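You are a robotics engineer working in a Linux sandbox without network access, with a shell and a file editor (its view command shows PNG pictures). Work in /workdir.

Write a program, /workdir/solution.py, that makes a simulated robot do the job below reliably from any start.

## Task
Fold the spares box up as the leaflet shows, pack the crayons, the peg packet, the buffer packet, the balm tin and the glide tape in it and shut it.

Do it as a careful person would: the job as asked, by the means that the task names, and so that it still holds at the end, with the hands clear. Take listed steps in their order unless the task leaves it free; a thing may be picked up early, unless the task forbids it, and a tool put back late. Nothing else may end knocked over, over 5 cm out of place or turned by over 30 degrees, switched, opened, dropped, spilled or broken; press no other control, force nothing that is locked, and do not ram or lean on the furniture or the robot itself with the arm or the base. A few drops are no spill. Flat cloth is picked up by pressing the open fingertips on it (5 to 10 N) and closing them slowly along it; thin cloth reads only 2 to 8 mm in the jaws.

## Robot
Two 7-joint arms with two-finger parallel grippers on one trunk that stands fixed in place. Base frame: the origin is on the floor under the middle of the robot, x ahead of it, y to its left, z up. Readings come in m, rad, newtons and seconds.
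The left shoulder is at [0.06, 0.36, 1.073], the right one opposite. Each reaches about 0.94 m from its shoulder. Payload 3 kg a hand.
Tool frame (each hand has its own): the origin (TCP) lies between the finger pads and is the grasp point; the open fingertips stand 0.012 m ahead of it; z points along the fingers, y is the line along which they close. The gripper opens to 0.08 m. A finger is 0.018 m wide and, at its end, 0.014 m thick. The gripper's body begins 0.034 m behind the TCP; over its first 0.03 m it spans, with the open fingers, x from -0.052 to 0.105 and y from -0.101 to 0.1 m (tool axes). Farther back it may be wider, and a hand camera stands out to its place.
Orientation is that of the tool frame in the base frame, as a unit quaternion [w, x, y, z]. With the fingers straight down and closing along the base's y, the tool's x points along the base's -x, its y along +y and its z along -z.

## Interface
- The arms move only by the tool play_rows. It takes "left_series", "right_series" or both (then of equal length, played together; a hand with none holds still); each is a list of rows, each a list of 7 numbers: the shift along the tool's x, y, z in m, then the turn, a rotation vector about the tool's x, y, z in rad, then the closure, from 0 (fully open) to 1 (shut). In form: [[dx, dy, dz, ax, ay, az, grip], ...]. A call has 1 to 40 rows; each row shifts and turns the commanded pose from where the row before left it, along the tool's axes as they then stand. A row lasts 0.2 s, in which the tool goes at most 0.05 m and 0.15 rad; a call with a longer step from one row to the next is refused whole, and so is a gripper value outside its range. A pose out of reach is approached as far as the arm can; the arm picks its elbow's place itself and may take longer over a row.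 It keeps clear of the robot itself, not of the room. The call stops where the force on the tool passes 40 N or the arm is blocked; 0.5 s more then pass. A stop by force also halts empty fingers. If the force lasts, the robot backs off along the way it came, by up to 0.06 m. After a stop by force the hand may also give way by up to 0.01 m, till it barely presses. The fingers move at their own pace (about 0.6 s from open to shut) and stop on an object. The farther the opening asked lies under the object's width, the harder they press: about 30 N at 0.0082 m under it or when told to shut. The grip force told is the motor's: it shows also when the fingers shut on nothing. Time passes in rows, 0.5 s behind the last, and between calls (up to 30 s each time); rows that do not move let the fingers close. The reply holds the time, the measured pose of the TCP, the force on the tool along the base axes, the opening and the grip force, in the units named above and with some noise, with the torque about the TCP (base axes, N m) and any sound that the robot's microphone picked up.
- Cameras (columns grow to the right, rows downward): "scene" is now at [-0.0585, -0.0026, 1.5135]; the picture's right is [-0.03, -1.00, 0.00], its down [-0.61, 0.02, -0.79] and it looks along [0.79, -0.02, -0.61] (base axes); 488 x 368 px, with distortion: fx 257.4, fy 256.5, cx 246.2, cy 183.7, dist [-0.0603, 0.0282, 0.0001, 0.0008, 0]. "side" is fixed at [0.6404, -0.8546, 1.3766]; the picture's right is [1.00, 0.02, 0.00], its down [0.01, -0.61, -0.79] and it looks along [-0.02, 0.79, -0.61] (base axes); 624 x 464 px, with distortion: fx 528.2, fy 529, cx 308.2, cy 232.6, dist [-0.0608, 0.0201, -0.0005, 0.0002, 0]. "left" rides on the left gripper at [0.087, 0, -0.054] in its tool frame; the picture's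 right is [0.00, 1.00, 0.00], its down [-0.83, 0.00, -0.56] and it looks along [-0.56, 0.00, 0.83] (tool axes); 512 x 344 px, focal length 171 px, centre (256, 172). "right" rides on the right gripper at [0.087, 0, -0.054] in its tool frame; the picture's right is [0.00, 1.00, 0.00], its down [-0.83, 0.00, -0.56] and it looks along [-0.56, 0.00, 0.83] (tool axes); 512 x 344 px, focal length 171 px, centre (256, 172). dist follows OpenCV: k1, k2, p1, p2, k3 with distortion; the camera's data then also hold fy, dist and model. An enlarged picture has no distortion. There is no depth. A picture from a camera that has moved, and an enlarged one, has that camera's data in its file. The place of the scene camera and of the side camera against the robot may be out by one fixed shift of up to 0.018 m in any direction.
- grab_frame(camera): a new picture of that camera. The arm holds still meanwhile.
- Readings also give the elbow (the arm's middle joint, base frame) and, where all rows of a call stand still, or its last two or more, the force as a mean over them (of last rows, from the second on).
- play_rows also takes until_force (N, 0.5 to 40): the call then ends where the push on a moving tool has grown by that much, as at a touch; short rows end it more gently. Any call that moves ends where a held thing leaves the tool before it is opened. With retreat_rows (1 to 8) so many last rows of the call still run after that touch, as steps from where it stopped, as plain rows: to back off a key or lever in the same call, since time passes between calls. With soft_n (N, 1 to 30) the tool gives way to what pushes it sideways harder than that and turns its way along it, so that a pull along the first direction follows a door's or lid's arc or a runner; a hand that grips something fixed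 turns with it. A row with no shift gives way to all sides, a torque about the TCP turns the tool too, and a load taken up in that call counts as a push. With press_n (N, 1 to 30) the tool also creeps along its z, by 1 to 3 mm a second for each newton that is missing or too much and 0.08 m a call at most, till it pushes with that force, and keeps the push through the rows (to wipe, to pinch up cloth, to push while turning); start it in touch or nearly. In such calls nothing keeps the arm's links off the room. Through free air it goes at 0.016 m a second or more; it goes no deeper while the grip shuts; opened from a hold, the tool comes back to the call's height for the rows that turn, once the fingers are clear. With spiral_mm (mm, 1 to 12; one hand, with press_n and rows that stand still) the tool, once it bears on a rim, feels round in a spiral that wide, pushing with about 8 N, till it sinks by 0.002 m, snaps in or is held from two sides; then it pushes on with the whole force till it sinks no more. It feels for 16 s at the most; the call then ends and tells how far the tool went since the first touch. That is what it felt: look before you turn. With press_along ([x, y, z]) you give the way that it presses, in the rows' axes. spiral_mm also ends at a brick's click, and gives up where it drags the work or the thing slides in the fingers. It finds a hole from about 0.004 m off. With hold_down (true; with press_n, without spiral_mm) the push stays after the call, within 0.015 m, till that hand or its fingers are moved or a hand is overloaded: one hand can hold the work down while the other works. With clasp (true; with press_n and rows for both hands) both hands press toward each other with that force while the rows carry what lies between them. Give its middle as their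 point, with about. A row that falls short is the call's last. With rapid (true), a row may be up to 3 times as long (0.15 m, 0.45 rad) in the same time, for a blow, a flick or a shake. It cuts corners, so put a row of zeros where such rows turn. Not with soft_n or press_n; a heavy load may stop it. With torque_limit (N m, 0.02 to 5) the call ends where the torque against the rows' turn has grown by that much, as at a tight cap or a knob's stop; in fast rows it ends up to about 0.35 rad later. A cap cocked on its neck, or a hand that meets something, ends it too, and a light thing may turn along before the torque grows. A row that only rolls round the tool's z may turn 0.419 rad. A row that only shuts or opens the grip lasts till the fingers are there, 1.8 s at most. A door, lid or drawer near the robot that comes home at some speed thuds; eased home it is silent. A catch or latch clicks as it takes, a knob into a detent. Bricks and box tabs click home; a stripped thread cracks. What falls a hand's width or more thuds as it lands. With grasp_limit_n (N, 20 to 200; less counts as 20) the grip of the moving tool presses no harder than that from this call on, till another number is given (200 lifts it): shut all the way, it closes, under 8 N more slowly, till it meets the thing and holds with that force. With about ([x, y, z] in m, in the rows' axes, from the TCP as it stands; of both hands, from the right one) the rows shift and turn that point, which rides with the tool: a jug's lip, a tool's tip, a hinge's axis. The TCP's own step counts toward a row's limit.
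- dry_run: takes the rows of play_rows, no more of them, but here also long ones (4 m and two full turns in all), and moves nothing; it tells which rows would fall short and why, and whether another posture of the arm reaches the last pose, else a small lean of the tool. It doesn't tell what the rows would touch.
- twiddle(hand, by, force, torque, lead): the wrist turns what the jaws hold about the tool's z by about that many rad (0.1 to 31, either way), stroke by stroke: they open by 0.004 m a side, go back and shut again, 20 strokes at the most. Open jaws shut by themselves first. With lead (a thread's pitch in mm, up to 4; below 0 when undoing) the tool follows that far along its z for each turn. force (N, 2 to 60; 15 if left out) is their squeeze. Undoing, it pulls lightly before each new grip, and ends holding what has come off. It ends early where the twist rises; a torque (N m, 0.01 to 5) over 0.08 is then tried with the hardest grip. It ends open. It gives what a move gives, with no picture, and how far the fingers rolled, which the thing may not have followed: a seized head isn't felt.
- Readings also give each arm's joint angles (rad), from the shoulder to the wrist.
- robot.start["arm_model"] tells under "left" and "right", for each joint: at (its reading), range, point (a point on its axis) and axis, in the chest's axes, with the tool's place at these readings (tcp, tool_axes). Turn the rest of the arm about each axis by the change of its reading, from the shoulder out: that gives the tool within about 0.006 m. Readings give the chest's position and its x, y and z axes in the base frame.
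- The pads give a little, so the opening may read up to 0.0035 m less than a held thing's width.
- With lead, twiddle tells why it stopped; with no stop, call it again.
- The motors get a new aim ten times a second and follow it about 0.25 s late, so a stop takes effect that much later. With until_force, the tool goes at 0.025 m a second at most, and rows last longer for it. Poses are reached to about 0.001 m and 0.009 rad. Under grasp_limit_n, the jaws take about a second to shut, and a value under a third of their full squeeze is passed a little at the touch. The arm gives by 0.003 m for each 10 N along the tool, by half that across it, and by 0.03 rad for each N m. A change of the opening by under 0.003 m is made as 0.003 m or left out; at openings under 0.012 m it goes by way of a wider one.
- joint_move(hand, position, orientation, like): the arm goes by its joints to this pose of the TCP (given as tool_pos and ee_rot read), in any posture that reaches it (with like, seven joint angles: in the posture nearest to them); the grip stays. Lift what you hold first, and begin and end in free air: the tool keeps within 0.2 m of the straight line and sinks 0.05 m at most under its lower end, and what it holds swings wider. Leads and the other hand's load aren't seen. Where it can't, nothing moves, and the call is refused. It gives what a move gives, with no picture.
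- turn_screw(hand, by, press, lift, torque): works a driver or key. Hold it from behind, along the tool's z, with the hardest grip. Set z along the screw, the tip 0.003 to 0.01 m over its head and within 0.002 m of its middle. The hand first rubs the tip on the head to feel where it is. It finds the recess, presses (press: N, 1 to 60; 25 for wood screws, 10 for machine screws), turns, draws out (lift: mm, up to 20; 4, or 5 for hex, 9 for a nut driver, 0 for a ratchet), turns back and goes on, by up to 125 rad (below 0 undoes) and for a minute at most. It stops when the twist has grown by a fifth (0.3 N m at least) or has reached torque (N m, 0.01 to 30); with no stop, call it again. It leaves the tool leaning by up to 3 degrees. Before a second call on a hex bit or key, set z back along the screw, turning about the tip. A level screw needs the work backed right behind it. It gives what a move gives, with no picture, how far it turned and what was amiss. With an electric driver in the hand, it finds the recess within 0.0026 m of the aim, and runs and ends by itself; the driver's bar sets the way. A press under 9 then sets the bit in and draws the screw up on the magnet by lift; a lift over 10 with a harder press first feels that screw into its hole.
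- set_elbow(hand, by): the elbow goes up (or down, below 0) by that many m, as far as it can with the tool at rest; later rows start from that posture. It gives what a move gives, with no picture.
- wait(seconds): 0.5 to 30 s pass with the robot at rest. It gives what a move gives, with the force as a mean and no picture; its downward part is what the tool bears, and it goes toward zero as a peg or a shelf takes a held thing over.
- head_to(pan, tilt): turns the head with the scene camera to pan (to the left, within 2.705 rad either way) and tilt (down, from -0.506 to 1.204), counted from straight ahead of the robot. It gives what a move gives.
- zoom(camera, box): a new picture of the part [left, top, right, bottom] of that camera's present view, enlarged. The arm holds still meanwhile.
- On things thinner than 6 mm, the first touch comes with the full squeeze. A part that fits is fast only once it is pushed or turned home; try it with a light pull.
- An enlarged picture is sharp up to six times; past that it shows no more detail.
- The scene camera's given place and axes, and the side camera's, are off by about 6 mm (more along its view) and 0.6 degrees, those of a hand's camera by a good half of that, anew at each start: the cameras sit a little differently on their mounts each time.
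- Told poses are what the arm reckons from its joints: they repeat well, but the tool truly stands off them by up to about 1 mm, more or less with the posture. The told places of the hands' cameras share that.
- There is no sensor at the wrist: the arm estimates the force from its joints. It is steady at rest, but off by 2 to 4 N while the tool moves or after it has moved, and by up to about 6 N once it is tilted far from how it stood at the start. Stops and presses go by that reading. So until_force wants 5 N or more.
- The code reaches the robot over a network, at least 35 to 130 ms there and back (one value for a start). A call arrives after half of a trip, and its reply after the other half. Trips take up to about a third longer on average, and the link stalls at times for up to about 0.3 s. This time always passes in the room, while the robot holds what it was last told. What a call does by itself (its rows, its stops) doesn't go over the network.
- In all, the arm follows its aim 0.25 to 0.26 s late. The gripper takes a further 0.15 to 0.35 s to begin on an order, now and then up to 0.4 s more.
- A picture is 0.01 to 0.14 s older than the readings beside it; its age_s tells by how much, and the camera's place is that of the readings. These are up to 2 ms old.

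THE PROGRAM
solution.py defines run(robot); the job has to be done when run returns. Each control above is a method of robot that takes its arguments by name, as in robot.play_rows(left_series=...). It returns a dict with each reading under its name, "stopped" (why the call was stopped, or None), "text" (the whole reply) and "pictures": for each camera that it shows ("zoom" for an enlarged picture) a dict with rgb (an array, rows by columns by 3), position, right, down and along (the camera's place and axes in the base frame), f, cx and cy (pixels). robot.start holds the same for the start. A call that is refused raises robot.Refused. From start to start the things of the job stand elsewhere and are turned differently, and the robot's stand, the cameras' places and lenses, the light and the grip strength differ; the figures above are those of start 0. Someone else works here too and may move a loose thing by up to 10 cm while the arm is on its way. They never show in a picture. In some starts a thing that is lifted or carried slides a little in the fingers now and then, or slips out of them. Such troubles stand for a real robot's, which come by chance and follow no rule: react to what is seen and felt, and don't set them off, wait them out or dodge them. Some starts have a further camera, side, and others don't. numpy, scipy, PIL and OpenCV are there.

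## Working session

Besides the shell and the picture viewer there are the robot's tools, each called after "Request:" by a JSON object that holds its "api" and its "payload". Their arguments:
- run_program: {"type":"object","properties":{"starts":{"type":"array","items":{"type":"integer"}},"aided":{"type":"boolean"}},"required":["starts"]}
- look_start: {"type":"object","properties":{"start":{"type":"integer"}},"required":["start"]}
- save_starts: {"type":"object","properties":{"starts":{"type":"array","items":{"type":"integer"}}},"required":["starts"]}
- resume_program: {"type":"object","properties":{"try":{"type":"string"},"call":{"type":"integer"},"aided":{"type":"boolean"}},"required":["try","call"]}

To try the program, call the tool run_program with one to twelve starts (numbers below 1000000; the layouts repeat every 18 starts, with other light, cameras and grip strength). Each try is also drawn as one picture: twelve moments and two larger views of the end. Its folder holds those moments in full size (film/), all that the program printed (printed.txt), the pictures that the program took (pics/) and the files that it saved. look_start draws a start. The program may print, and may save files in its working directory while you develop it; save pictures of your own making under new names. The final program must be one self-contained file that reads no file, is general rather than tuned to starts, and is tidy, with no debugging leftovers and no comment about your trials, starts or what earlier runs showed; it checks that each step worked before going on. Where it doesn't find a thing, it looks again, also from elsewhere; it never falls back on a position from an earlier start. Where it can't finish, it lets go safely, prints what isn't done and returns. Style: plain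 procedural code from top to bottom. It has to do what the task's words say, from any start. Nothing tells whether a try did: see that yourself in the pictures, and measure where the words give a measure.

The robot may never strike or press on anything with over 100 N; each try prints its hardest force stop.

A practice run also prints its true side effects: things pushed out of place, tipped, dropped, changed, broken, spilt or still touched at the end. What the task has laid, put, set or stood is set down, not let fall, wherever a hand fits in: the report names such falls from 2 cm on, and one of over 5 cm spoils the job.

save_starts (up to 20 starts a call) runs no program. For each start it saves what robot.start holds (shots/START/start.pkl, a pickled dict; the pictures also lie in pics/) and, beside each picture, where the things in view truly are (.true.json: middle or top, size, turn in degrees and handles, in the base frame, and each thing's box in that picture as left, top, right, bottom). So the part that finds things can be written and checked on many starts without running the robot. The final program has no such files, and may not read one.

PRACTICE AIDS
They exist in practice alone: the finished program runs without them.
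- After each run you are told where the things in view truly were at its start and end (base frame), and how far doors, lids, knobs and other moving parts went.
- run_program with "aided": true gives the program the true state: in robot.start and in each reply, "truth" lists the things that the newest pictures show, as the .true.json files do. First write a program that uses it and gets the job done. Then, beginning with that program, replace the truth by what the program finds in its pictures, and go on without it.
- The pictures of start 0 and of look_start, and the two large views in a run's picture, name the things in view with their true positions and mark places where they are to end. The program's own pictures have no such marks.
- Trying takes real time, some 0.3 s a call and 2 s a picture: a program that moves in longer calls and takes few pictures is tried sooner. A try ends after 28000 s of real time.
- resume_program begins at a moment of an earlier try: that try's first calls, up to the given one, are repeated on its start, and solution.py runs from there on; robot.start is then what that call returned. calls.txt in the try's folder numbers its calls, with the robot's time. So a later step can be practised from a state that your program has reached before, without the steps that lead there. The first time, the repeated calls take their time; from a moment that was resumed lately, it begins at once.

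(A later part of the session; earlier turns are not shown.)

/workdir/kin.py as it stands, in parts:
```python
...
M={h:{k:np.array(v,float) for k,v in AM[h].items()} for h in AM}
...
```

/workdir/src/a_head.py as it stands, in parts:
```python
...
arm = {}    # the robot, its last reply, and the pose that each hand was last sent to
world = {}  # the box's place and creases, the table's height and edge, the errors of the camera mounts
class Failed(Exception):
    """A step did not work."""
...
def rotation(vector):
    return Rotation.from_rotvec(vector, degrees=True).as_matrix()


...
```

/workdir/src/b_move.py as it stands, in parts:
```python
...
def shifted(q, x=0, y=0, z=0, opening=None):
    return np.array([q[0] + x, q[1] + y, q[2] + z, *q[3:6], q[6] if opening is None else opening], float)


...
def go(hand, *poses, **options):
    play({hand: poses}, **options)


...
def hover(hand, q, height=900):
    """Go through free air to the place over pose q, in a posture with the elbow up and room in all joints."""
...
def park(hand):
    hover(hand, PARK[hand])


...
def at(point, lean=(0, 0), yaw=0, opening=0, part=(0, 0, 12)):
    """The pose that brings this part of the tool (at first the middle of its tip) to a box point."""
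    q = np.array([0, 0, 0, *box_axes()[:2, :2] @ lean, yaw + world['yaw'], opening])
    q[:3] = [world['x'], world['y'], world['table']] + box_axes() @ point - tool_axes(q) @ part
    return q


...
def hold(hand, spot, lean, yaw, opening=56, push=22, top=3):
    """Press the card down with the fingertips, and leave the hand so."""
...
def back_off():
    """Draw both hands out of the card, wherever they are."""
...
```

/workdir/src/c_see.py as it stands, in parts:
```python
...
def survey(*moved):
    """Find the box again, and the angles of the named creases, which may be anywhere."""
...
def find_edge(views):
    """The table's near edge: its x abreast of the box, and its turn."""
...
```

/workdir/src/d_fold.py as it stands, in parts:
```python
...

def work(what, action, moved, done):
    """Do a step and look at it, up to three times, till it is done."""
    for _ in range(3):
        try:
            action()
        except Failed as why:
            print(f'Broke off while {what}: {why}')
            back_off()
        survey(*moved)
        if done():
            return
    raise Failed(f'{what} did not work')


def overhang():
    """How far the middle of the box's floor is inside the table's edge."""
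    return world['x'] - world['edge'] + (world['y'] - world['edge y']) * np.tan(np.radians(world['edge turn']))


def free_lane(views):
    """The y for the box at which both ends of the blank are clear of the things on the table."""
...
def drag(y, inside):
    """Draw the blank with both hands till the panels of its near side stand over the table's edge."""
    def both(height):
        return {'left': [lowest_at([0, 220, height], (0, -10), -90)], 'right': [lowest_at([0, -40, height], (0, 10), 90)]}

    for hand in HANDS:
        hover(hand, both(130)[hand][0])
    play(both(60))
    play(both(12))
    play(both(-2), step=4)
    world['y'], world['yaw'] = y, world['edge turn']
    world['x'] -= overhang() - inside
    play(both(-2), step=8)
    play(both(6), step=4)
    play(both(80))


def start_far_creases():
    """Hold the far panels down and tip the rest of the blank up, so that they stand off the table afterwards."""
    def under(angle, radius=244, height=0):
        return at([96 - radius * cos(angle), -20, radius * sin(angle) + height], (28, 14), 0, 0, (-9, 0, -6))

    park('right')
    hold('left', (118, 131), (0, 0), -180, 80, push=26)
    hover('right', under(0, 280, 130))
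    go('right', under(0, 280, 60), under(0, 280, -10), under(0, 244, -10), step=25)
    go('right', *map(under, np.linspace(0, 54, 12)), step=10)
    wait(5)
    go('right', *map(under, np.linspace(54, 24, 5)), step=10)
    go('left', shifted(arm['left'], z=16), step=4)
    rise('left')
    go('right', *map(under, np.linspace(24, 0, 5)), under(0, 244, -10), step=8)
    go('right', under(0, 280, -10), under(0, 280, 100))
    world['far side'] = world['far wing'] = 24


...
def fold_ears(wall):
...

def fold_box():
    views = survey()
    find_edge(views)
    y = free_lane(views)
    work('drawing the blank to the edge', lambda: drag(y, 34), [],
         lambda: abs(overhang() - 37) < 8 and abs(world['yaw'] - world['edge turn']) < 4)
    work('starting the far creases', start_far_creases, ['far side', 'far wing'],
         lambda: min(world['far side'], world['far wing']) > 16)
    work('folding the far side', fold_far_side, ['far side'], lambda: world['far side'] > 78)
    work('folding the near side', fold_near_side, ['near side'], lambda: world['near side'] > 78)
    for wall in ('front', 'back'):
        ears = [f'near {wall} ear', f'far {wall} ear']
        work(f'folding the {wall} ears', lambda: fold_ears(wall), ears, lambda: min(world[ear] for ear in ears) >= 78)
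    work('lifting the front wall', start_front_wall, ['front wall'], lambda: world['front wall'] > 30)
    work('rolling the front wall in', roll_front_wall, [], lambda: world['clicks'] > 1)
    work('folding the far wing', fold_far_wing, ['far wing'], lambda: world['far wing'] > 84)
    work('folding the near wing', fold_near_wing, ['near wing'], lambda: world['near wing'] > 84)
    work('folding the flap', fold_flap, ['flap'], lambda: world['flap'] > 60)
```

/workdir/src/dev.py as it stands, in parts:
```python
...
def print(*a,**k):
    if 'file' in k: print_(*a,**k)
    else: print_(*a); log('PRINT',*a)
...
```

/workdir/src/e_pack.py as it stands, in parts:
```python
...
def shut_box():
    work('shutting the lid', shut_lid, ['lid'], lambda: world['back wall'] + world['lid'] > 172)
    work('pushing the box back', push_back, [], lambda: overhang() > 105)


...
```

```bash
cd /workdir && cat kin.py | head -60; grep -n "def " ops.py lib2.py | head -80
```

```text
import numpy as np, pickle
from scipy.spatial.transform import Rotation as Ro
np.set_printoptions(precision=3,suppress=True,linewidth=200)
ST=pickle.load(open('/workdir/shots/2/start.pkl','rb')); AM=ST['arm_model']
CH=np.array([0,0,1.073])
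DOWN=np.diag([-1.,1,-1])
def rot(ax,deg):
    v={'x':[1,0,0],'y':[0,1,0],'z':[0,0,1]}[ax] if isinstance(ax,str) else ax
    v=np.array(v,float); return Ro.from_rotvec(v/np.linalg.norm(v)*np.radians(deg)).as_matrix()
def rod(a,t):
    K=np.array([[0,-a[2],a[1]],[a[2],0,-a[0]],[-a[1],a[0],0]]); return np.eye(3)+np.sin(t)*K+(1-np.cos(t))*K@K
M={h:{k:np.array(v,float) for k,v in AM[h].items()} for h in AM}
for h in M:
    M[h]['axis']/=np.linalg.norm(M[h]['axis'],axis=1)[:,None]
def fk(h,q):
    m=M[h]; R=np.eye(3); t=np.zeros(3); P=[];A=[]
    for i in range(7):
        P.append(R@m['point'][i]+t); A.append(R@m['axis'][i])
        Ri=rod(m['axis'][i],q[i]-m['at'][i]); t=R@(m['point'][i]-Ri@m['point'][i])+t; R=R@Ri
    p=R@m['tcp']+t
    P=np.array(P);A=np.array(A)
    J=np.vstack([np.cross(A,p-P).T,A.T])
    return p+CH,R@m['tool_axes'].T,J,P+CH
def ik(h,p,R,q0=None,it=100):
    m=M[h]; q=np.array(m['at'] if q0 is None else q0,float); lo,hi=m['range'].T
    for k in range(it):
        pc,Rc,J,P=fk(h,q)
        e=np.r_[p-pc,0.3*Ro.from_matrix(R@Rc.T).as_rotvec()]
        if np.linalg.norm(e)<2e-4: break
        J=J*np.array([1,1,1,.3,.3,.3])[:,None]
        w=np.ones(7)
        for _ in range(2):
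            Jw=J*w; dq=w*(Jw.T@np.linalg.solve(Jw@Jw.T+4e-4*np.eye(6),e))
            w=np.where(((q<=lo+1e-6)&(dq<0))|((q>=hi-1e-6)&(dq>0)),0,w)
        q=np.clip(q+dq*min(1,0.25/np.abs(dq).max()),lo,hi)
    return q,np.linalg.norm(e)
def tilt(az,t,yaw=0):
    "fingers lean by t deg toward azimuth az"
    a=np.radians(az); return rot([np.sin(a),-np.cos(a),0],t)@rot('z',yaw)@DOWN
if __name__=='__main__':
    for h,pts in (('right',[(0.5,-0.12,0.74),(0.65,-0.25,0.77),(0.65,-0.1,0.77),(0.8,-0.12,0.76)]),('left',[(0.5,-0.08,0.74),(0.65,0,0.77),(0.65,-0.15,0.77),(0.65,0.2,0.77),(0.8,-0.05,0.76)])):
        for p in pts:
            out=[]
            for az in range(0,360,45):
                q=None;last=None
                for t in range(0,95,5):
                    q,e=ik(h,np.array(p),tilt(az,t),q,40)
                    if e<1e-3: last=t; first=t if 'f%d'%az not in locals() else first
                    elif last is not None: break
                out.append((az,last))
            print(h,p,out)
ops.py:2:def drag(x,y,yaw):
ops.py:4:    def both(z): return {h:[low([*p,z],l,a)] for h,(p,l,a) in P.items()}
ops.py:7:def tiltop(top=52):
ops.py:11:    def E(a,r=244,dz=0): return at([96-r*cosd(a),-20,r*sind(a)+dz],lean,0,0,(-9,0,-6))
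ops.py:18:def arc(s,X0,Y,a,r,lean,yaw):
ops.py:21:def insist(h,n,tag='',dwell=8):
ops.py:28:def farpush(X0,H,Y,top=150,h='right',lean=(-8,15),yaw=180):
ops.py:29:    def Q(a):
ops.py:42:def nearpush(X0,H,Y,top=150,h='left',lean=(48,-10),yaw=0):
ops.py:43:    def Q(a): return arc(-1,X0,Y,a,H-11,lean,yaw)
ops.py:50:def ear(s,e,sig,top=145,h='right',lean=(0,10),yaw=90,hg=34,r=40):
ops.py:52:    def Q(a):
ops.py:60:def frontlift(top=90):
ops.py:62:    def Q(a,X=-84,r=98):
ops.py:70:def roll(w=34):
ops.py:72:    def back(Y,z,t=12): return at([0,Y,z],(0,t),0,w,(0,w/2+14,12))
ops.py:73:    def Q1(a,r=92): return back(-86.5-r*cosd(a)-1.5*sind(a),1.5+r*sind(a)-1.5*cosd(a))
ops.py:74:    def Q2(a,r=42): return back(-86.5-r*cosd(a)-1.5*sind(a),53+r*sind(a)-1.5*cosd(a))
ops.py:80:    def outer(z,t,ww=w): return at([0,-88.5,z],(0,t),0,ww,(0,-ww/2,12))
ops.py:86:def earp(s,e,h,sig=85,top=148,r=44,hg=36,a0=-13,w=0):
ops.py:88:    def Q(a,w):
ops.py:96:def yarc(e,Y0,X,a,r,lean,yaw,z0=1.5):
ops.py:99:def edgelift(Y0,X,r,top,h='left',lean=(20,-40),yaw=-90,dwell=4):
ops.py:100:    def Q(a): return yarc(1,Y0,X,a,r,lean,yaw)
ops.py:106:def flappush(top=150,h='left',lean=(0,-20),yaw=-90):
ops.py:107:    def Q(a):
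ops.py:118:def nearpush2(X0,H,Y,top,h,holder,lean=(48,0),yaw=0):
ops.py:119:    def Q(a): return arc(-1,X0,Y,a,H-11,lean,yaw)
ops.py:128:def winglift(top=65,h='left',lean=(22,-38),yaw=-90,Y=274,r=30):
ops.py:129:    def Q(a):
ops.py:138:def wingpush(top=135,h='left',lean=(18,-10),yaw=-90,Y=262):
ops.py:139:    def Q(a):
ops.py:151:def nearpush3(X0,H,Y,top,h,holder,lean=(28,0),yaw=0):
ops.py:152:    def Q(a):
ops.py:167:def flappush2(top=150,h='left',lean=(0,-17),yaw=-90,X=-62):
ops.py:168:    def Q(a):
ops.py:180:def lidlift(top=88,h='left',lean=(20,-40),yaw=-90,X=-72):
ops.py:181:    def Q(a): return yarc(1,86.5,X,a,203,lean,yaw)
ops.py:187:def lidpose(h4,t,r,lean,X=0,yaw=-90):
ops.py:191:def backstop(lean=36,Y=-91):
ops.py:193:    def Q(z): return at([0,Y,z],(0,lean),90,60)
ops.py:195:def h4():
ops.py:200:def shut():
ops.py:205:    def G(Y,z): return at([0,Y,z],(0,40),90,60,(-9,0,12))
lib2.py:7:def log(*a): print(*a,file=LOG,flush=True)
lib2.py:9:def sind(a): return np.sin(np.radians(a))
lib2.py:10:def cosd(a): return np.cos(np.radians(a))
lib2.py:11:def rotz(a): return Ro.from_rotvec([0,0,a],degrees=True).as_matrix()
lib2.py:12:def axes(q): return Ro.from_rotvec([q[4],-q[3],0],degrees=True).as_matrix()@rotz(q[5])@DOWN
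lib2.py:13:def measured(h,near=0):
lib2.py:19:def init(robot,yaws=(0,0),n=0):
lib2.py:25:def rep(hs,tag=''):
lib2.py:32:def move(left=None,right=None,v=30,w=7,tag='',quiet=False,**kw):
lib2.py:57:def go(h,*q,**kw): return move(**{h:list(q)},**kw)
lib2.py:58:def wait(s=0.5):
lib2.py:60:def look(cam='side',box=None):
lib2.py:65:def ang(*names):
lib2.py:69:def frame(x,y,yaw): S['o']=np.array([x,y,740.]); S['yaw']=yaw
lib2.py:70:def refit():
lib2.py:76:def at(P,lean=(0,0),yaw=0,w=0,off=(0,0,12)):
lib2.py:81:def low(P,lean=(0,0),yaw=0,w=0):
lib2.py:83:def touch(P,n,lean=(0,0),yaw=0):
lib2.py:87:def up(q,dz): q=np.array(q,float); q[2]+=dz; return q
lib2.py:88:def wid(q,w): q=np.array(q,float); q[6]=w; return q
lib2.py:90:def park(h,dz=120):
lib2.py:92:def force(h): return np.array(S['r'][h+'_ft_force'])
lib2.py:93:def hold(h,P,lean,yaw,w=0,push=22,z=3):
lib2.py:102:def sync(h): S[h][:6]=measured(h,S[h][5])[:6]
lib2.py:103:def unpress(h,dz=100):
lib2.py:105:def joints(h): return np.round(np.degrees(S['r'][h+'_joint angles'])).astype(int)
lib2.py:106:def hover(h,q,z=900):
lib2.py:114:def park(h,dz=0): hover(h,PARK[h])
lib2.py:116:def hold(h,P,lean,yaw,w=0,push=22,z=3):
```

```bash
cd /workdir && sed -n 1,18p ops.py; python3 -c "
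from kin import *
for h in M: print(h,np.degrees(M[h]['range']).round().tolist()); print(M[h]['point'].round(3).tolist()); print(M[h]['axis'].round(2).tolist()); print(M[h]['at'])
"; cat runs/055_start4/log.txt | sed -e 's/ STATE.*//' | cut -c1-400 | grep -E '^!'
```

```text
A=('sN','sF','eNf','eFf','eNb','eFb')
def drag(x,y,yaw):
    P={'left':((0,220),(0,-10),-90),'right':((0,-40),(0,10),90)}
    def both(z): return {h:[low([*p,z],l,a)] for h,(p,l,a) in P.items()}
    move(**both(120),v=40,w=8,quiet=True); move(**both(10),quiet=True); move(**both(-2),v=4,quiet=True)
    frame(x,y,yaw); move(**both(-2),v=8); move(**both(5),v=4,quiet=True); move(**both(80),quiet=True)
def tiltop(top=52):
    park('right',40)
    hold('left',(118,131),(0,0),-180,80,push=26)
    lean=(28,14)
    def E(a,r=244,dz=0): return at([96-r*cosd(a),-20,r*sind(a)+dz],lean,0,0,(-9,0,-6))
    go('right',E(0,280,100),E(0,280,-10),E(0,244,-10),v=40,quiet=True)
    go('right',*[E(a) for a in np.linspace(0,top,11)],v=10,tag='T'); wait(5); ang('sF','wF')
    go('right',*[E(a) for a in np.linspace(top,24,5)],v=10,quiet=True); ang('sF','wF')
    go('left',up(S['left'],16),v=4,quiet=True); go('left',up(S['left'],100),quiet=True)
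    go('right',*[E(a) for a in np.linspace(24,0,5)],E(0,244,-10),v=8,quiet=True); ang('sF','wF')
    go('right',E(0,280,-10),E(0,280,100),quiet=True)
def arc(s,X0,Y,a,r,lean,yaw):
left [[-164.0, 164.0], [-99.0, 99.0], [-164.0, 164.0], [6.0, 174.0], [-164.0, 164.0], [-33.0, 179.0], [-209.0, 119.0]]
[[0.06, 0.36, 0.0], [0.06, 0.36, 0.0], [0.157, 0.342, 0.3], [0.233, 0.32, 0.274], [0.582, 0.222, 0.122], [0.582, 0.222, 0.122], [0.666, 0.198, 0.016]]
[[0.0, 0.0, -1.0], [0.19, 0.98, 0.0], [-0.31, 0.06, -0.95], [0.26, 0.97, -0.03], [-0.79, 0.23, 0.57], [0.28, 0.96, -0.0], [-0.0, 0.0, 1.0]]
[ 0.187  0.319  0.081  1.861 -0.031  0.961  0.281]
right [[-164.0, 164.0], [-99.0, 99.0], [-164.0, 164.0], [6.0, 174.0], [-164.0, 164.0], [-33.0, 179.0], [-209.0, 119.0]]
[[0.06, -0.36, 0.0], [0.06, -0.36, 0.0], [-0.041, -0.362, 0.299], [0.037, -0.358, 0.326], [0.388, -0.344, 0.151], [0.388, -0.344, 0.151], [0.476, -0.34, 0.044]]
[[0.0, 0.0, 1.0], [-0.02, 1.0, 0.0], [-0.32, -0.01, 0.95], [-0.05, 1.0, -0.01], [0.78, 0.03, -0.62], [-0.04, 1.0, 0.0], [0.0, 0.0, -1.0]]
[ 0.016 -0.327  0.031  2.57   0.013  0.898  0.037]
!#73 start_far_creases R z115.0 w47.7 q[ 163  -12 -115  171   39  -33    6] F [-2.  1. 24.] [-1. -1.  1.]  right hand out of reach, approached as far as the arm can: row 2 (row 2: joint 1, 6 at its end (1 is at the shoulder); short by 0.011 m and 0.0 rad)
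!#93 start_far_creases R z117.8 w47.7 q[ 164  -11 -115  172   38  -33    7] F [-0.  1. 23.] [ 0. -0.  0.]  right hand out of reach, approached as far as the arm can: row 2 (row 2: joint 1, 4, 6 at its end (1 is at the shoulder); short by 0.013 m and 0.0 rad)
!#113 start_far_creases R z117.0 w48.3 q[ 164  -11 -115  172   37  -32    8] F [-2.  2. 24.] [-2. -0.  2.]  right hand out of reach, approached as far as the arm can: row 2 (row 2: joint 1, 4, 6 at its end (1 is at the shoulder); short by 0.013 m and 0.0 rad)
```

```bash
cd /workdir && python3 - <<'E'
import re
p='src/d_fold.py'; s=open(p).read()
s=s.replace("""    hover('right', under(0, 280, 130))
    go('right', under(0, 280, 60), under(0, 280, -10), under(0, 244, -10), step=25)
""","""    hover('right', at([-180, -20, 140]))
    go('right', at([-180, -20, 50], (10, 5)), under(0, 274, -10), under(0, 244, -10), step=25)
""")
s=s.replace("""    go('right', under(0, 280, -10), under(0, 280, 100))
""","""    go('right', under(0, 274, -10), at([-180, -20, 50], (10, 5)), at([-180, -20, 140]))
""")
s=s.replace("""    world['x'] -= overhang() - inside
""","""    world['x'] -= 1.08 * (overhang() - inside)
""")
s=s.replace("""lambda: drag(y, 34), [],
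         lambda: abs(overhang() - 37) < 8""","""lambda: drag(y, 42), [],
         lambda: abs(overhang() - 43) < 7""")
open(p,'w').write(s)
E
./B truth
```

```text
(no output)
```

Request:
{"api": "run_program", "payload": {"starts": [4,2], "aided": true}}

```text
start 4: the program ran to its end; ended at 265 s after 139 calls; force stops 2, the hardest at 49 N; side effects: none; picture: runs/056_start4/film.png
truly, at the start (base frame, m): spares box middle [0.715, -0.099, 0.741], turned 2.0 degrees; crayons middle [0.679, 0.3, 0.749], turned 12.0 degrees; spares box inside top [0.715, -0.097, 0.743], turned 2.0 degrees; peg packet middle [0.84, 0.289, 0.75], turned -74.0 degrees; buffer packet middle [0.594, -0.396, 0.749], turned -84.0 degrees; balm tin middle [0.715, -0.377, 0.75], turned -99.0 degrees; glide tape middle [0.896, -0.306, 0.749], turned -77.0 degrees; spares box left front ear middle [0.597, -0.215, 0.741], turned to -0.0 degrees (shut 90.0, open 0.0); spares box left lid wing middle [0.595, 0.12, 0.741], turned to 0.0 degrees (shut 90.0, open 0.0); spares box left side middle [0.593, -0.103, 0.741], turned to 0.0 degrees (shut 90.0, open 0.0); spares box lid flap middle [0.703, 0.223, 0.741], turned to 0.0 degrees (shut 90.0, open 0.0); spares box wall top middle [0.72, -0.24, 0.741], turned to -0.0 degrees (shut 90.0, open 0.0); spares box inner wall middle [0.721, -0.268, 0.741], turned to -0.0 degrees (shut 90.0, open 0.0); spares box front wall middle [0.719, -0.211, 0.741], turned to -0.0 degrees (shut 90.0, open 0.0); spares box lid middle [0.707, 0.121, 0.741], turned to 0.0 degrees (shut 90.0, open 0.0); spares box left back ear middle [0.589, 0.009, 0.741], turned to 0.0 degrees (shut 90.0, open 0.0)
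truly, at the end (base frame, m): spares box middle [0.507, -0.109, 0.742], turned -19.0 degrees; crayons middle [0.679, 0.3, 0.749], turned 12.0 degrees; spares box inside top [0.508, -0.107, 0.743], turned -19.0 degrees; peg packet middle [0.84, 0.289, 0.75], turned -74.0 degrees; buffer packet middle [0.594, -0.396, 0.749], turned -84.0 degrees; balm tin middle [0.715, -0.377, 0.75], turned -99.0 degrees; glide tape middle [0.896, -0.306, 0.749], turned -77.0 degrees; spares box right front ear middle [0.581, -0.253, 0.758], turned to 0.9 degrees (shut 90.0, open 0.0); spares box lid middle [0.577, 0.099, 0.741], turned to 0.0 degrees (shut 90.0, open 0.0); spares box right side middle [0.617, -0.146, 0.758], turned to 40.3 degrees (shut 90.0, open 0.0); spares box lid flap middle [0.61, 0.196, 0.742], turned to 0.1 degrees (shut 90.0, open 0.0); spares box right lid wing middle [0.683, 0.066, 0.749], turned to 21.6 degrees (shut 90.0, open 0.0); spares box left lid wing middle [0.473, 0.138, 0.742], turned to 0.0 degrees (shut 90.0, open 0.0); spares box front wall middle [0.471, -0.215, 0.742], turned to -0.0 degrees (shut 90.0, open 0.0); spares box wall top middle [0.462, -0.243, 0.741], turned to 0.0 degrees (shut 90.0, open 0.0); spares box inner wall middle [0.453, -0.269, 0.742], turned to 0.0 degrees (shut 90.0, open 0.0)
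truly, parts that move: spares box left front ear turns from 90 (shut) to 0 (open) degrees: -0 at the start, -0.1 to -0 on the way, -0.1 at the end; spares box left lid wing turns from 90 (shut) to 0 (open) degrees: 0 at the start, 0 to 0 on the way, 0 at the end; spares box left side turns from 90 (shut) to 0 (open) degrees: 0 at the start, 0 to 7.8 on the way, 1 at the end; spares box lid flap turns from 90 (shut) to 0 (open) degrees: 0 at the start, 0 to 0.1 on the way, 0.1 at the end; spares box wall top turns from 90 (shut) to 0 (open) degrees: -0 at the start, -0 to -0 on the way, 0 at the end; spares box inner wall turns from 90 (shut) to 0 (open) degrees: -0 at the start, -0 to -0 on the way, 0 at the end; spares box front wall turns from 90 (shut) to 0 (open) degrees: -0 at the start, -0 to 0.1 on the way, -0 at the end; spares box lid turns from 90 (shut) to 0 (open) degrees: 0 at the start, 0 to 1.9 on the way, 0 at the end
Broke off while folding the far side: stopped in row 5 (left hand): the force on the tool passed its limit at 49 N (the readings are from after the stop); the commanded pose is now the measured one
Broke off while folding the far side: stopped in row 10 (left hand): the force on the tool passed its limit at 40 N (the readings are from after the stop); the commanded pose is now the measured one
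Not done: folding the far side did not work

start 2: the program ran to its end; ended at 283 s after 140 calls; force stops 1, the hardest at 40 N; side effects: none; picture: runs/056_start2/film.png
truly, at the start (base frame, m): spares box middle [0.697, -0.125, 0.741], turned 2.0 degrees; crayons middle [0.639, 0.299, 0.749], turned 6.0 degrees; spares box inside top [0.697, -0.123, 0.743], turned 2.0 degrees; peg packet middle [0.811, 0.279, 0.75], turned -116.0 degrees; buffer packet middle [0.607, -0.393, 0.749], turned -69.0 degrees; balm tin middle [0.718, -0.372, 0.75], turned -72.0 degrees; glide tape middle [0.816, -0.428, 0.749], turned -102.0 degrees; spares box lid flap middle [0.688, 0.197, 0.741], turned to 0.0 degrees (shut 90.0, open 0.0); spares box lid middle [0.691, 0.094, 0.741], turned to 0.0 degrees (shut 90.0, open 0.0); spares box left lid wing middle [0.579, 0.094, 0.741], turned to 0.0 degrees (shut 90.0, open 0.0); spares box right lid wing middle [0.802, 0.101, 0.741], turned to 0.0 degrees (shut 90.0, open 0.0); spares box left front ear middle [0.578, -0.241, 0.741], turned to -0.0 degrees (shut 90.0, open 0.0); spares box back wall middle [0.694, -0.013, 0.741], turned to -0.0 degrees (shut 90.0, open 0.0); spares box left back ear middle [0.572, -0.017, 0.741], turned to 0.0 degrees (shut 90.0, open 0.0); spares box right back ear middle [0.816, -0.01, 0.741], turned to 0.0 degrees (shut 90.0, open 0.0); spares box inner wall middle [0.702, -0.294, 0.741], turned to -0.0 degrees (shut 90.0, open 0.0)
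truly, at the end (base frame, m): spares box middle [0.5, -0.114, 0.741], turned -31.0 degrees; crayons middle [0.639, 0.299, 0.749], turned 6.0 degrees; spares box inside top [0.501, -0.112, 0.743], turned -31.0 degrees; peg packet middle [0.811, 0.279, 0.75], turned -116.0 degrees; buffer packet middle [0.607, -0.393, 0.749], turned -69.0 degrees; balm tin middle [0.718, -0.372, 0.75], turned -72.0 degrees; glide tape middle [0.816, -0.428, 0.749], turned -102.0 degrees; spares box right front ear middle [0.541, -0.27, 0.759], turned to -1.4 degrees (shut 90.0, open 0.0); spares box right side middle [0.598, -0.173, 0.759], turned to 43.6 degrees (shut 90.0, open 0.0); spares box lid middle [0.613, 0.074, 0.742], turned to -0.0 degrees (shut 90.0, open 0.0); spares box left lid wing middle [0.519, 0.135, 0.742], turned to 0.1 degrees (shut 90.0, open 0.0); spares box lid flap middle [0.666, 0.162, 0.742], turned to 0.0 degrees (shut 90.0, open 0.0); spares box back wall middle [0.558, -0.017, 0.742], turned to 0.0 degrees (shut 90.0, open 0.0); spares box front wall middle [0.442, -0.21, 0.741], turned to 0.0 degrees (shut 90.0, open 0.0); spares box left back ear middle [0.453, 0.045, 0.742], turned to 0.0 degrees (shut 90.0, open 0.0); spares box right lid wing middle [0.709, 0.02, 0.749], turned to 21.3 degrees (shut 90.0, open 0.0)
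truly, parts that move: spares box lid flap turns from 90 (shut) to 0 (open) degrees: 0 at the start, 0 to 0 on the way, 0 at the end; spares box lid turns from 90 (shut) to 0 (open) degrees: 0 at the start, -0.1 to 1.8 on the way, -0 at the end; spares box left lid wing turns from 90 (shut) to 0 (open) degrees: 0 at the start, 0 to 0.1 on the way, 0.1 at the end; spares box right lid wing turns from 90 (shut) to 0 (open) degrees: 0 at the start, 0 to 47.4 on the way, 21.3 at the end; spares box left front ear turns from 90 (shut) to 0 (open) degrees: -0 at the start, -0 to -0 on the way, 0 at the end; spares box back wall turns from 90 (shut) to 0 (open) degrees: -0 at the start, -0.1 to 1.4 on the way, 0 at the end; spares box left back ear turns from 90 (shut) to 0 (open) degrees: 0 at the start, 0 to 0 on the way, 0 at the end; spares box right back ear turns from 90 (shut) to 0 (open) degrees: 0 at the start, 0 to 1.6 on the way, 1 at the end
Broke off while folding the far side: stopped in row 5 (left hand): the force on the tool passed its limit at 40 N (the readings are from after the stop); the commanded pose is now the measured one
Not done: folding the far side did not work
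```

```bash
cd /workdir && sed -e 's/ STATE.*//' -e 's/  */ /g' runs/056_start2/log.txt | cut -c1-170 | sed -n '/STEP starting/,$p' | grep -v -E 'viewpoints' | head -60
```

```text
STEP starting the far creases #48
.#49 park>hover R z248.0 w79.9 q[-38 -24 29 152 15 50 -20] F [0. 1. 0.] [-1. 0. 1.] 
.#50 hold>hover L z148.0 w79.7 q[ 27 40 2 86 -2 54 -149] F [0. 1. 1.] [-1. 1. 2.] 
.#51 start_far_creases>hold L z15.5 w79.7 q[ 27 53 3 84 -3 43 -148] F [-2. -0. 0.] [-1. 1. 2.] 
.#52 start_far_creases>hold L z6.2 w79.7 q[ 27 54 3 83 -3 43 -148] F [1. 1. 1.] [-1. 1. 2.] 
.#53 start_far_creases>hold L z3.6 w79.7 q[ 27 54 3 83 -4 42 -148] F [-3. 2. 13.] [-1. 1. 2.] 
.#54 start_far_creases>hold L z3.6 w79.7 q[ 28 54 2 83 -2 42 -149] F [-1. 2. 19.] [-1. 1. 2.] 
.#55 start_far_creases>hold L z3.5 w79.7 q[ 28 54 2 84 -2 42 -149] F [-1. 2. 26.] [-2. 1. 2.] 
.#56 start_far_creases>hover R z148.3 w79.9 q[ 28 -8 6 157 1 30 32] F [-1. 2. 26.] [ 0. -2. 3.] 
.#57 start_far_creases R z-31.0 w0.0 q[109 59 -52 144 150 35 -69] F [-2. 2. 26.] [1. 1. 2.] 
.#58 start_far_creases R z175.8 w0.0 q[114 26 -78 143 94 17 -47] F [ 1. 2. 27.] [-2. 3. 3.] sN8 wF47 sF51
.#59 start_far_creases>wait F [ 1. 2. 26.] [-2. 2. 3.] 
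.#60 start_far_creases R z77.6 w0.0 q[115 40 -67 149 130 25 -66] F [ 0. 2. 26.] [4. 1. 5.] sN2 wF21 sF23
.#61 start_far_creases L z4.8 w79.7 q[ 28 54 2 85 -2 42 -149] F [-0. 0. 1.] [3. 2. 5.] 
.#62 start_far_creases>rise L z147.8 w79.7 q[ 26 39 4 88 -3 54 -148] F [-1. -0. -1.] [3. 1. 5.] 
.#63 start_far_creases R z-31.2 w0.0 q[108 58 -52 144 150 35 -70] F [-1. 2. -0.] [2. 1. 6.] 
.#64 start_far_creases R z139.8 w0.0 q[138 29 -97 154 48 40 -1] F [-1. 0. 0.] [-1. 0. -2.] 
SEE #70 True 494/495 2s [ 575. -120.4 2.6] err[-0.2 -0.8 -0.1] sF=24 wF=21 in=55
STEP folding the far side #70
.#71 park>hover R z248.3 w79.7 q[-38 -24 30 152 15 50 -21] F [-1. -0. -0.] [1. 1. 1.] 
.#72 hold>hover L z147.8 w79.7 q[ 40 28 4 108 -22 35 63] F [0. 2. 0.] [1. 2. 2.] 
.#73 fold_far_side>hold L z17.3 w69.6 q[ 43 44 -1 105 -27 23 69] F [0. 1. 0.] [1. 2. 2.] 
.#74 fold_far_side>hold L z7.4 w69.6 q[ 43 45 -1 104 -27 22 69] F [1. 0. 1.] [1. 2. 2.] 
.#75 fold_far_side>hold L z5.5 w69.4 q[ 43 45 -1 104 -27 22 69] F [-0. 3. 14.] [1. 2. 2.] 
.#76 fold_far_side>hold L z5.4 w69.4 q[ 43 45 -2 104 -27 22 70] F [ 1. 3. 20.] [1. 2. 2.] 
.#77 fold_far_side>hold L z5.4 w69.4 q[ 43 45 -2 104 -27 22 70] F [ 1. 1. 22.] [1. 2. 2.] 
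.#78 fold_far>hover R z148.1 w79.7 q[ 1 45 17 80 5 62 -171] F [ 0. 1. 22.] [-1. 2. 2.] 
.#79 fold_far_side>fold_far R z15.2 w0.0 q[ 2 58 17 77 3 52 -173] F [ 1. 1. 21.] [-1. 2. 0.] 
.#80 fold_far_side>fold_far R z33.6 w0.0 q[ 1 49 17 91 5 47 -173] F [ 0. 2. 23.] [ 5. -0. -3.] sF70
!#81 fold_far_side>fold_far R z38.0 w0.0 q[ 0 46 18 95 5 45 -173] F [-2. 1. 4.] [ 0. -1. 0.] sF54 stopped in row 5 (left hand): the force on the tool passed its limit at 
PRINT Broke off while folding the far side: stopped in row 5 (left hand): the force on the tool passed its limit at 40 N (the readings are from after the stop); the comma
.#82 back_off>grip R z38.4 w13.9 q[ 0 47 18 95 5 45 -173] F [-1. 1. 4.] [-0. -1. 0.] 
.#83 back_off R z85.6 w14.0 q[ -1 42 19 95 5 50 -173] F [0. 1. 2.] [-1. 2. 2.] sF39
.#84 back_off>rise R z177.8 w14.0 q[ -3 34 21 94 6 59 -172] F [0. 1. 2.] [ 1. -0. -1.] 
.#85 back_off>grip L z5.7 w79.7 q[ 43 45 -1 105 -27 22 69] F [0. 0. 1.] [1. 0. 0.] 
.#86 back_off L z54.0 w79.7 q[ 43 38 0 109 -26 25 69] F [-0. 1. -1.] [1. 1. 0.] 
.#87 back_off>rise L z178.7 w79.7 q[ 41 24 3 111 -21 37 62] F [0. 2. 1.] [1. 1. 1.] 
SEE #93 True 410/412 2s [ 551.7 -116.3 0.5] err[-0.5 -0.8 -0.2] sF=39 wF=21 in=32
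.#94 park>hover R z248.2 w79.9 q[-38 -24 29 152 15 50 -20] F [-1. 0. 0.] [1. 3. 2.] 
.#95 hold>hover L z148.4 w79.7 q[ 40 25 4 113 -24 32 63] F [-0. -0. 0.] [1. 2. 2.] 
.#96 fold_far_side>hold L z16.8 w70.4 q[ 43 41 -1 109 -29 21 70] F [0. 1. 2.] [0. 2. 3.] 
.#97 fold_far_side>hold L z8.5 w70.4 q[ 44 43 -1 109 -29 20 70] F [1. 1. 2.] [-0. 2. 2.] 
.#98 fold_far_side>hold L z5.5 w70.4 q[ 44 43 -1 109 -29 19 70] F [-0. 3. 15.] [-0. 2. 3.] 
.#99 fold_far_side>hold L z5.4 w70.4 q[ 44 43 -2 109 -29 19 71] F [ 0. 3. 22.] [-0. 2. 2.] 
.#100 fold_far_side>hold L z5.4 w70.4 q[ 44 43 -2 109 -29 19 71] F [ 0. 1. 23.] [0. 2. 2.] 
.#101 fold_far>hover R z148.2 w79.9 q[ 10 38 6 89 15 58 -174] F [ 0. 1. 24.] [0. 1. 1.] 
.#102 fold_far_side>fold_far R z20.3 w0.0 q[ 10 51 6 87 16 48 -178] F [-0. 1. 24.] [0. 0. 3.] 
.#103 fold_far_side>fold_far R z34.6 w0.0 q[ 10 44 8 98 17 43 -178] F [ 0. 1. 24.] [ 4. -0. -2.] sF69
.#104 fold_far_side>fold_far R z29.9 w0.0 q[ 11 39 8 109 20 36 -179] F [-12. 3. 26.] [21. -4. 7.] sF80
.#105 crease_for>wait F [-16. 4. 26.] [19. -3. 6.] 
.#106 fold_far_side>fold_far R z33.8 w0.0 q[ 10 44 7 98 17 43 -178] F [-9. 0. 24.] [-3. 0. 1.] sF44
.#107 fold_far_side>fold_far R z33.4 w0.0 q[ 10 45 7 96 17 44 -178] F [-9. 0. 24.] [-0. 2. 0.] 
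.#108 fold_far>rise R z147.8 w0.0 q[ 10 33 6 98 16 55 -175] F [-8. -0. 23.] [1. 1. 2.] 
SEE #115 True 440/453 2s [ 531.6 -119.3 -11.7] err[-0.2 -0.8 -0.1] sN=1 sF=44 h1=0(+12) h2=-0(+14) wF=21 in=11
.#116 park>hover R z248.4 w79.9 q[-38 -24 30 152 15 50 -20] F [-1. 0. 2.] [0. 2. 0.] 
.#117 hold>hover L z148.4 w79.9 q[ 32 24 13 116 -27 30 54] F [1. 1. 2.] [-0. 3. 1.] 
.#118 fold_far_side>hold L z17.4 w70.0 q[ 38 40 4 112 -36 17 63] F [-1. 1. 1.] [0. 2. 1.] 
.#119 fold_far_side>hold L z8.1 w70.0 q[ 39 41 3 112 -36 17 64] F [-0. 1. 2.] [-0. 2. 2.] 
.#120 fold_far_side>hold L z5.3 w70.0 q[ 39 42 3 111 -37 16 64] F [-2. 2. 14.] [-0. 2. 1.] 
.#121 fold_far_side>hold L z5.1 w70.0 q[ 40 42 3 111 -37 16 64] F [-1. 1. 21.] [0. 2. 1.] 
```

```bash
cd /workdir && ls runs/056_start2 | head -30; grep -rhoE "hold\('(left|right)'[^;]*;? ?(farpush|nearpush[23]?|earp|frontlift|roll|flappush2|edgelift|lidlift)?[^;]*" runs/*/solution.py w/*.py 2>/dev/null | sort | uniq -c | sort -rn | head -40; sed -n 18,50p ops.py
```

```text
calls.txt
film
film.png
log.txt
pics
printed.txt
solution.py
view01_32.pkl
view12_48.pkl
view13_70.pkl
view14_93.pkl
view15_115.pkl
view16_140.pkl
     29 hold('left',(118,131),(0,0),-180,80,push=26)
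      9 hold('right',(0,-10),(0,0),90,70)
      6 hold('left',(118,131),(0,0),-180,80,depth=11)
      4 hold('left',(0,122),(0,-35),90,70)
      3 hold('right',(8,-10),(0,0),90,56)
      3 hold('right',(0,225),(0,25),90,70)
      3 hold('right',(0,175),(0,15),90,70)
      3 hold('right', (8, 182), (0, 10), 90)
      3 hold('right', (-15, 208), (15, 0), 0, 70)
      3 hold('left',(0,250),(0,-20),-90,70)
      3 hold('left',(-10,40),(0,0),0,60)
      3 hold('left', (118, 131), (0, 0), -180, 80, push=26)
      3 hold('left', (0, 85), (0, -10), -90, 80, push=19, top=49)
      3 hold('left', (-5, 35), (0, 0), 0, 60)
      3 hold('left', (-15, 35), (15, 0), 0, 70)
      2 hold('right',(8,182),(0,10),90,56)
      2 hold('right',(25,-30),(8,0),180,70)
      2 hold('right',(0,182),(0,10),90,70)
      2 hold('right',(0,130),(0,0),90,70,push=14); q=S['right'].copy()
      2 hold('right',(-15,208),(15,0),0,70)
      2 hold('left',(0,122),(0,-35),90,70,depth=13)
      2 hold('left',(-15,35),(15,0),0,70)
      2 hold('left',(-10,40),(0,0),0,60,depth=13)
      1 hold('right',(25,-40),(8,15),180,0,depth=13)
      1 hold('right',(25,-40),(8,0),180,70,depth=13)
      1 hold('right',(25,-30),(8,0),180,70,depth=13)
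      1 hold('right',(0,165),(0,5),90,70)
      1 hold('right',(0,-165),(0,15),90,70)
      1 hold('left',(25,255),(8,-8),-180,60)
      1 hold('left',(25,245),(8,0),-180,70)
      1 hold('left',(118,131),(0,0),-180,80,depth=12)
      1 hold('left',(0,35),(0,-10),0,0,depth=13)
      1 hold('left',(0,250),(0,-20),-90,70,depth=13)
      1 hold('left',(0,250),(0,-20),-90,0,depth=13)
      1 hold('left',(0,200),(0,-15),-90,70)
      1 hold('left',(0,122),(0,-35),90,0,depth=13)
      1 hold('left',(-15,50),(20,-15),0,0,depth=13)
      1 hold('left',(-15,35),(15,0),0,70,depth=13)
      1 hold('left',(-10,35),(0,0),0,60)
def arc(s,X0,Y,a,r,lean,yaw):
    u=np.array([s*cosd(a),0,sind(a)]); n=np.array([s*sind(a),0,-cosd(a)])
    return touch(np.array([s*X0,Y,1.5])+r*u+1.5*n,n,lean,yaw)
def insist(h,n,tag='',dwell=8):
    goal=S[h].copy(); n=rotz(S['yaw'])@np.array(n)
    for i in range(3):
        q=S[h].copy(); q[:3]+=n*np.clip((goal[:3]-measured(h)[:3])@n,-5,5)
        if np.linalg.norm(force(h))>26: break
        go(h,q,v=3,tag=tag,quiet=i<2)
    wait(dwell)
def farpush(X0,H,Y,top=150,h='right',lean=(-8,15),yaw=180):
    def Q(a):
        if a<80:
            e=np.array([X0+H*cosd(a)+1.5*sind(a),Y,1.5+H*sind(a)-1.5*cosd(a)])
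            d=min(14,e[2]-6)
            return at(e-[0.04*(80-a),0,0],lean,yaw,0,(-9,0,12-d))
        return arc(1,X0,Y,a,H-11,lean,yaw)
    q=Q(14); out=q.copy(); out[0]+=12
    go(h,up(out,120),up(out,10),v=40,w=8,quiet=True); go(h,out,q,v=4,quiet=True)
    go(h,*[Q(a) for a in (20,30,40)],v=4,tag='far 40'); ang('sF','wF')
    go(h,*[Q(a) for a in (50,60,70,90,100)],*[Q(a) for a in np.linspace(110,top,5)],v=5,quiet=True)
    insist(h,[sind(top),0,-cosd(top)],'far top'); ang('sF','wF','eFf','eFb')
    go(h,*[Q(a) for a in np.linspace(top,85,5)],Q(70),v=8,quiet=True)
    q=S[h].copy(); q[0]+=8; go(h,q,up(q,60),quiet=True); ang('sF','wF','eFf','eFb')
def nearpush(X0,H,Y,top=150,h='left',lean=(48,-10),yaw=0):
    def Q(a): return arc(-1,X0,Y,a,H-11,lean,yaw)
    q=Q(-25); out=q.copy(); out[0]-=40
    go(h,up(out,140),out,q,v=40,w=8,quiet=True)
    go(h,*[Q(a) for a in np.linspace(-10,top,13)],v=6,quiet=True)
    insist(h,[-sind(top),0,-cosd(top)],'near top'); ang('sN','wN','eNf','eNb')
    go(h,*[Q(a) for a in np.linspace(top,70,6)],v=8,quiet=True)
    q=S[h].copy(); q[0]-=20; go(h,q,up(q,80),quiet=True); ang('sN','wN','eNf','eNb')
def ear(s,e,sig,top=145,h='right',lean=(0,10),yaw=90,hg=34,r=40):
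```

```bash
cd /workdir && for f in $(grep -lE "hold\('left',\(-15,35\),\(15,0\),0,70\)" runs/*/solution.py); do echo $f; grep -A3 -E "hold\('left',\(-15,35\),\(15,0\),0,70\)" $f | cut -c1-250; d=$(dirname $f); grep -E "far (40|top)" -A1 $d/log.txt $d/printed.txt 2>/dev/null| cut -c1-260 | head -8; done; grep -A2 -hE "hold\('right',\(-15,208\)" runs/*/solution.py | cut -c1-200; ls runs/056_start2/film runs/056_start2/pics | head -40
```

```text
runs/024_start2/solution.py
    hold('left',(-15,35),(15,0),0,70)
    farpush(96,52,-30)
    park('right'); park('left'); refit()
    hold('right',(25,-30),(8,0),180,70)
runs/024_start2/log.txt:#30 far 40 R e[ 0.1 -1.8 -0.1] F[ 5. -1. -1.]
runs/024_start2/log.txt-    sF=41.6 [[0.584, -0.125, 0.741], 3.0, 0]
runs/027_start2/solution.py
    hold('left',(-15,35),(15,0),0,70)
    farpush(96,52,-30)
    park('right'); park('left'); refit()
    hold('right',(25,-30),(8,0),180,70)
runs/027_start2/log.txt:#30 far 40 R e[ 0.  -1.  -0.3] F[ 4. -1. -2.]
runs/027_start2/log.txt-    sF=41.0 [[0.583, -0.125, 0.741], 2.0, 0]
runs/027_start2/log.txt:#34 far top R e[ 4.3 -4.   7.8] F[ 6. -5. 14.]
runs/027_start2/log.txt-    sF=147.6 eFf=-30.4 eFb=-31.7 [[0.582, -0.125, 0.741], 2.0, 0]
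    hold('right',(-15,208),(15,0),0,70)
    farpush(92,42,255,130,'left',(-8,-15),-180)
    go('left',up(S['left'],60),quiet=True); unpress('right',130); park('right',0); refit()
--
    hold('right',(-15,208),(15,0),0,70)
    farpush(92,42,255,158,'left',(-8,-15),-180)
    go('left',up(S['left'],60),quiet=True); unpress('right',130); park('right',0); look('scene'); refit()
runs/056_start2/film:
00_0s.png
01_18s.png
02_34s.png
03_53s.png
04_75s.png
05_97s.png
06_123s.png
07_152s.png
08_178s.png
09_212s.png
10_252s.png
11_283s.png

runs/056_start2/pics:
000_left.json
000_left.png
000_right.json
000_right.png
000_scene.json
000_scene.png
000_side.json
000_side.png
006_left.json
006_left.png
007_right.json
007_right.png
011_left.json
011_left.png
013_left.json
013_left.png
016_left.json
016_left.png
018_left.json
018_left.png
024_right.json
024_right.png
026_right.json
026_right.png
029_right.json
```

```bash
cd /workdir && sed -n '79,82p;102,107p' runs/056_start2/calls.txt | cut -c1-200; cat mont.py; python3 mont.py 2 1 runs/056_start2/film/08_178s.png runs/056_start2/film/09_212s.png; python3 -c "
from PIL import Image; print(Image.open('w/a.png').size)"
```

```text
79 153.5 s play_rows
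80 158.3 s play_rows
81 159.9 s play_rows
82 161.1 s play_rows
102 195.3 s play_rows
103 199.7 s play_rows
104 203.6 s play_rows
105 212.2 s wait
106 215.1 s play_rows
107 215.9 s play_rows
import sys,glob
from PIL import Image, ImageDraw
# usage: mont.py cols scale files...
cols=int(sys.argv[1]); sc=float(sys.argv[2]); fs=sys.argv[3:]
ims=[Image.open(f).convert('RGB') for f in fs]
w=max(i.width for i in ims); h=max(i.height for i in ims)
w,h=int(w*sc),int(h*sc)
im=Image.new('RGB',(w*cols,h*((len(ims)+cols-1)//cols)))
for k,(i,f) in enumerate(zip(ims,fs)):
    i=i.resize((int(i.width*sc),int(i.height*sc)),Image.LANCZOS)
    ImageDraw.Draw(i).text((3,3),f.split('/')[-1][:-4],fill=(255,255,0))
    im.paste(i,((k%cols)*w,(k//cols)*h))
im.save('w/a.png')
(1280, 400)
```

View /workdir/w/a.png

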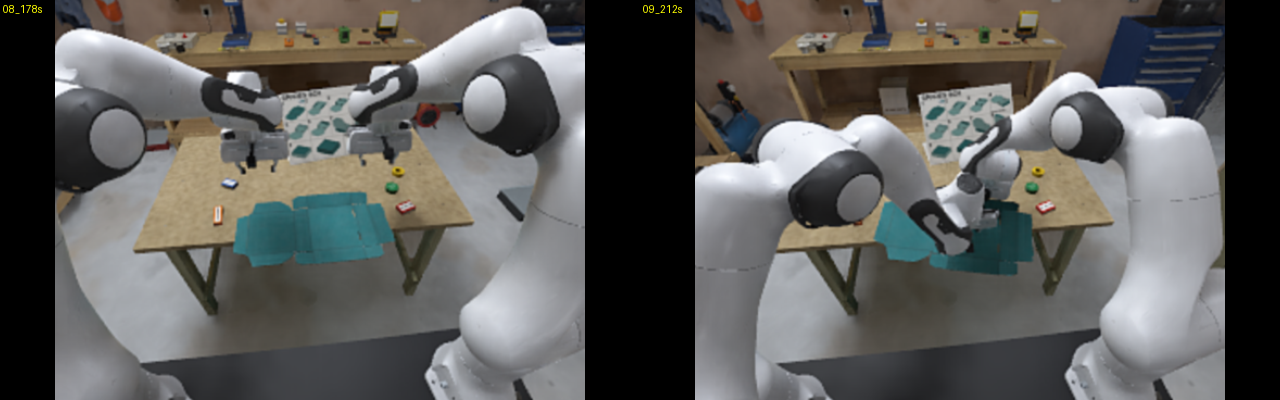

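```bash
cd /workdir && python3 - <<'E'
p='src/d_fold.py'; s=open(p).read()
a=s.index("def work("); b=s.index("def overhang")
s=s[:a]+'''def work(what, action, inside, moved, done):
    """Do a step with the box this far inside the table's edge and look at it, up to three times, till it is done."""
    for _ in range(3):
        try:
            if inside:
                slide(inside)
            action()
        except Failed as why:
            print(f'Broke off while {what}: {why}')
            back_off()
        survey(*moved)
        if done():
            return
    raise Failed(f'{what} did not work')


'''+s[b:]
a=s.index("def drag("); b=s.index("def start_far_creases")
s=s[:a]+'''def slide(inside):
    """Press on the lid and slide the box till it stands in its lane, square to the table's edge and this far inside."""
    for _ in range(4):
        if abs(overhang() - inside) < 7 and abs(world['y'] - world['lane']) < 15 and abs(world['yaw'] - world['edge turn']) < 3:
            return
        park('right')
        hold('left', (22, 170), (0, -10), -90, push=18)
        turn = world['edge turn'] - world['yaw']
        offset = rotation([0, 0, turn])[:2, :2] @ (arm['left'][:2] - [world['x'], world['y']])
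        world.update(y=world['lane'], yaw=world['edge turn'])
        world['x'] -= overhang() - inside
        go('left', [*offset + [world['x'], world['y']], *arm['left'][2:5], arm['left'][5] + turn, arm['left'][6]], step=8)
        go('left', shifted(arm['left'], z=14), step=4)
        survey()
    raise Failed('the box does not slide into place')


'''+s[b:]
a=s.index("def fold_box")
s=s[:a]+'''def fold_box():
    views = survey()
    find_edge(views)
    world['lane'] = free_lane(views)
    work('starting the far creases', start_far_creases, 80, ['far side', 'far wing'],
         lambda: min(world['far side'], world['far wing']) > 16)
    work('folding the far side', fold_far_side, 80, ['far side'], lambda: world['far side'] > 78)
    work('folding the near side', fold_near_side, 80, ['near side'], lambda: world['near side'] > 78)
    for wall in ('front', 'back'):
        ears = [f'near {wall} ear', f'far {wall} ear']
        work(f'folding the {wall} ears', lambda: fold_ears(wall), 80, ears, lambda: min(world[ear] for ear in ears) >= 78)
    work('lifting the front wall', start_front_wall, 54, ['front wall'], lambda: world['front wall'] > 30)
    work('rolling the front wall in', roll_front_wall, 54, [], lambda: world['clicks'] > 1)
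    work('folding the far wing', fold_far_wing, 75, ['far wing'], lambda: world['far wing'] > 84)
    work('folding the near wing', fold_near_wing, 75, ['near wing'], lambda: world['near wing'] > 84)
    work('folding the flap', fold_flap, 47, ['flap'], lambda: world['flap'] > 60)


'''
open(p,'w').write(s)
p='src/e_pack.py'; s=open(p).read()
s=s.replace("shut_lid, ['lid']","shut_lid, 0, ['lid']").replace("push_back, [],","push_back, 0, [],")
open(p,'w').write(s)
E
./B truth
```

```text
(no output)
```

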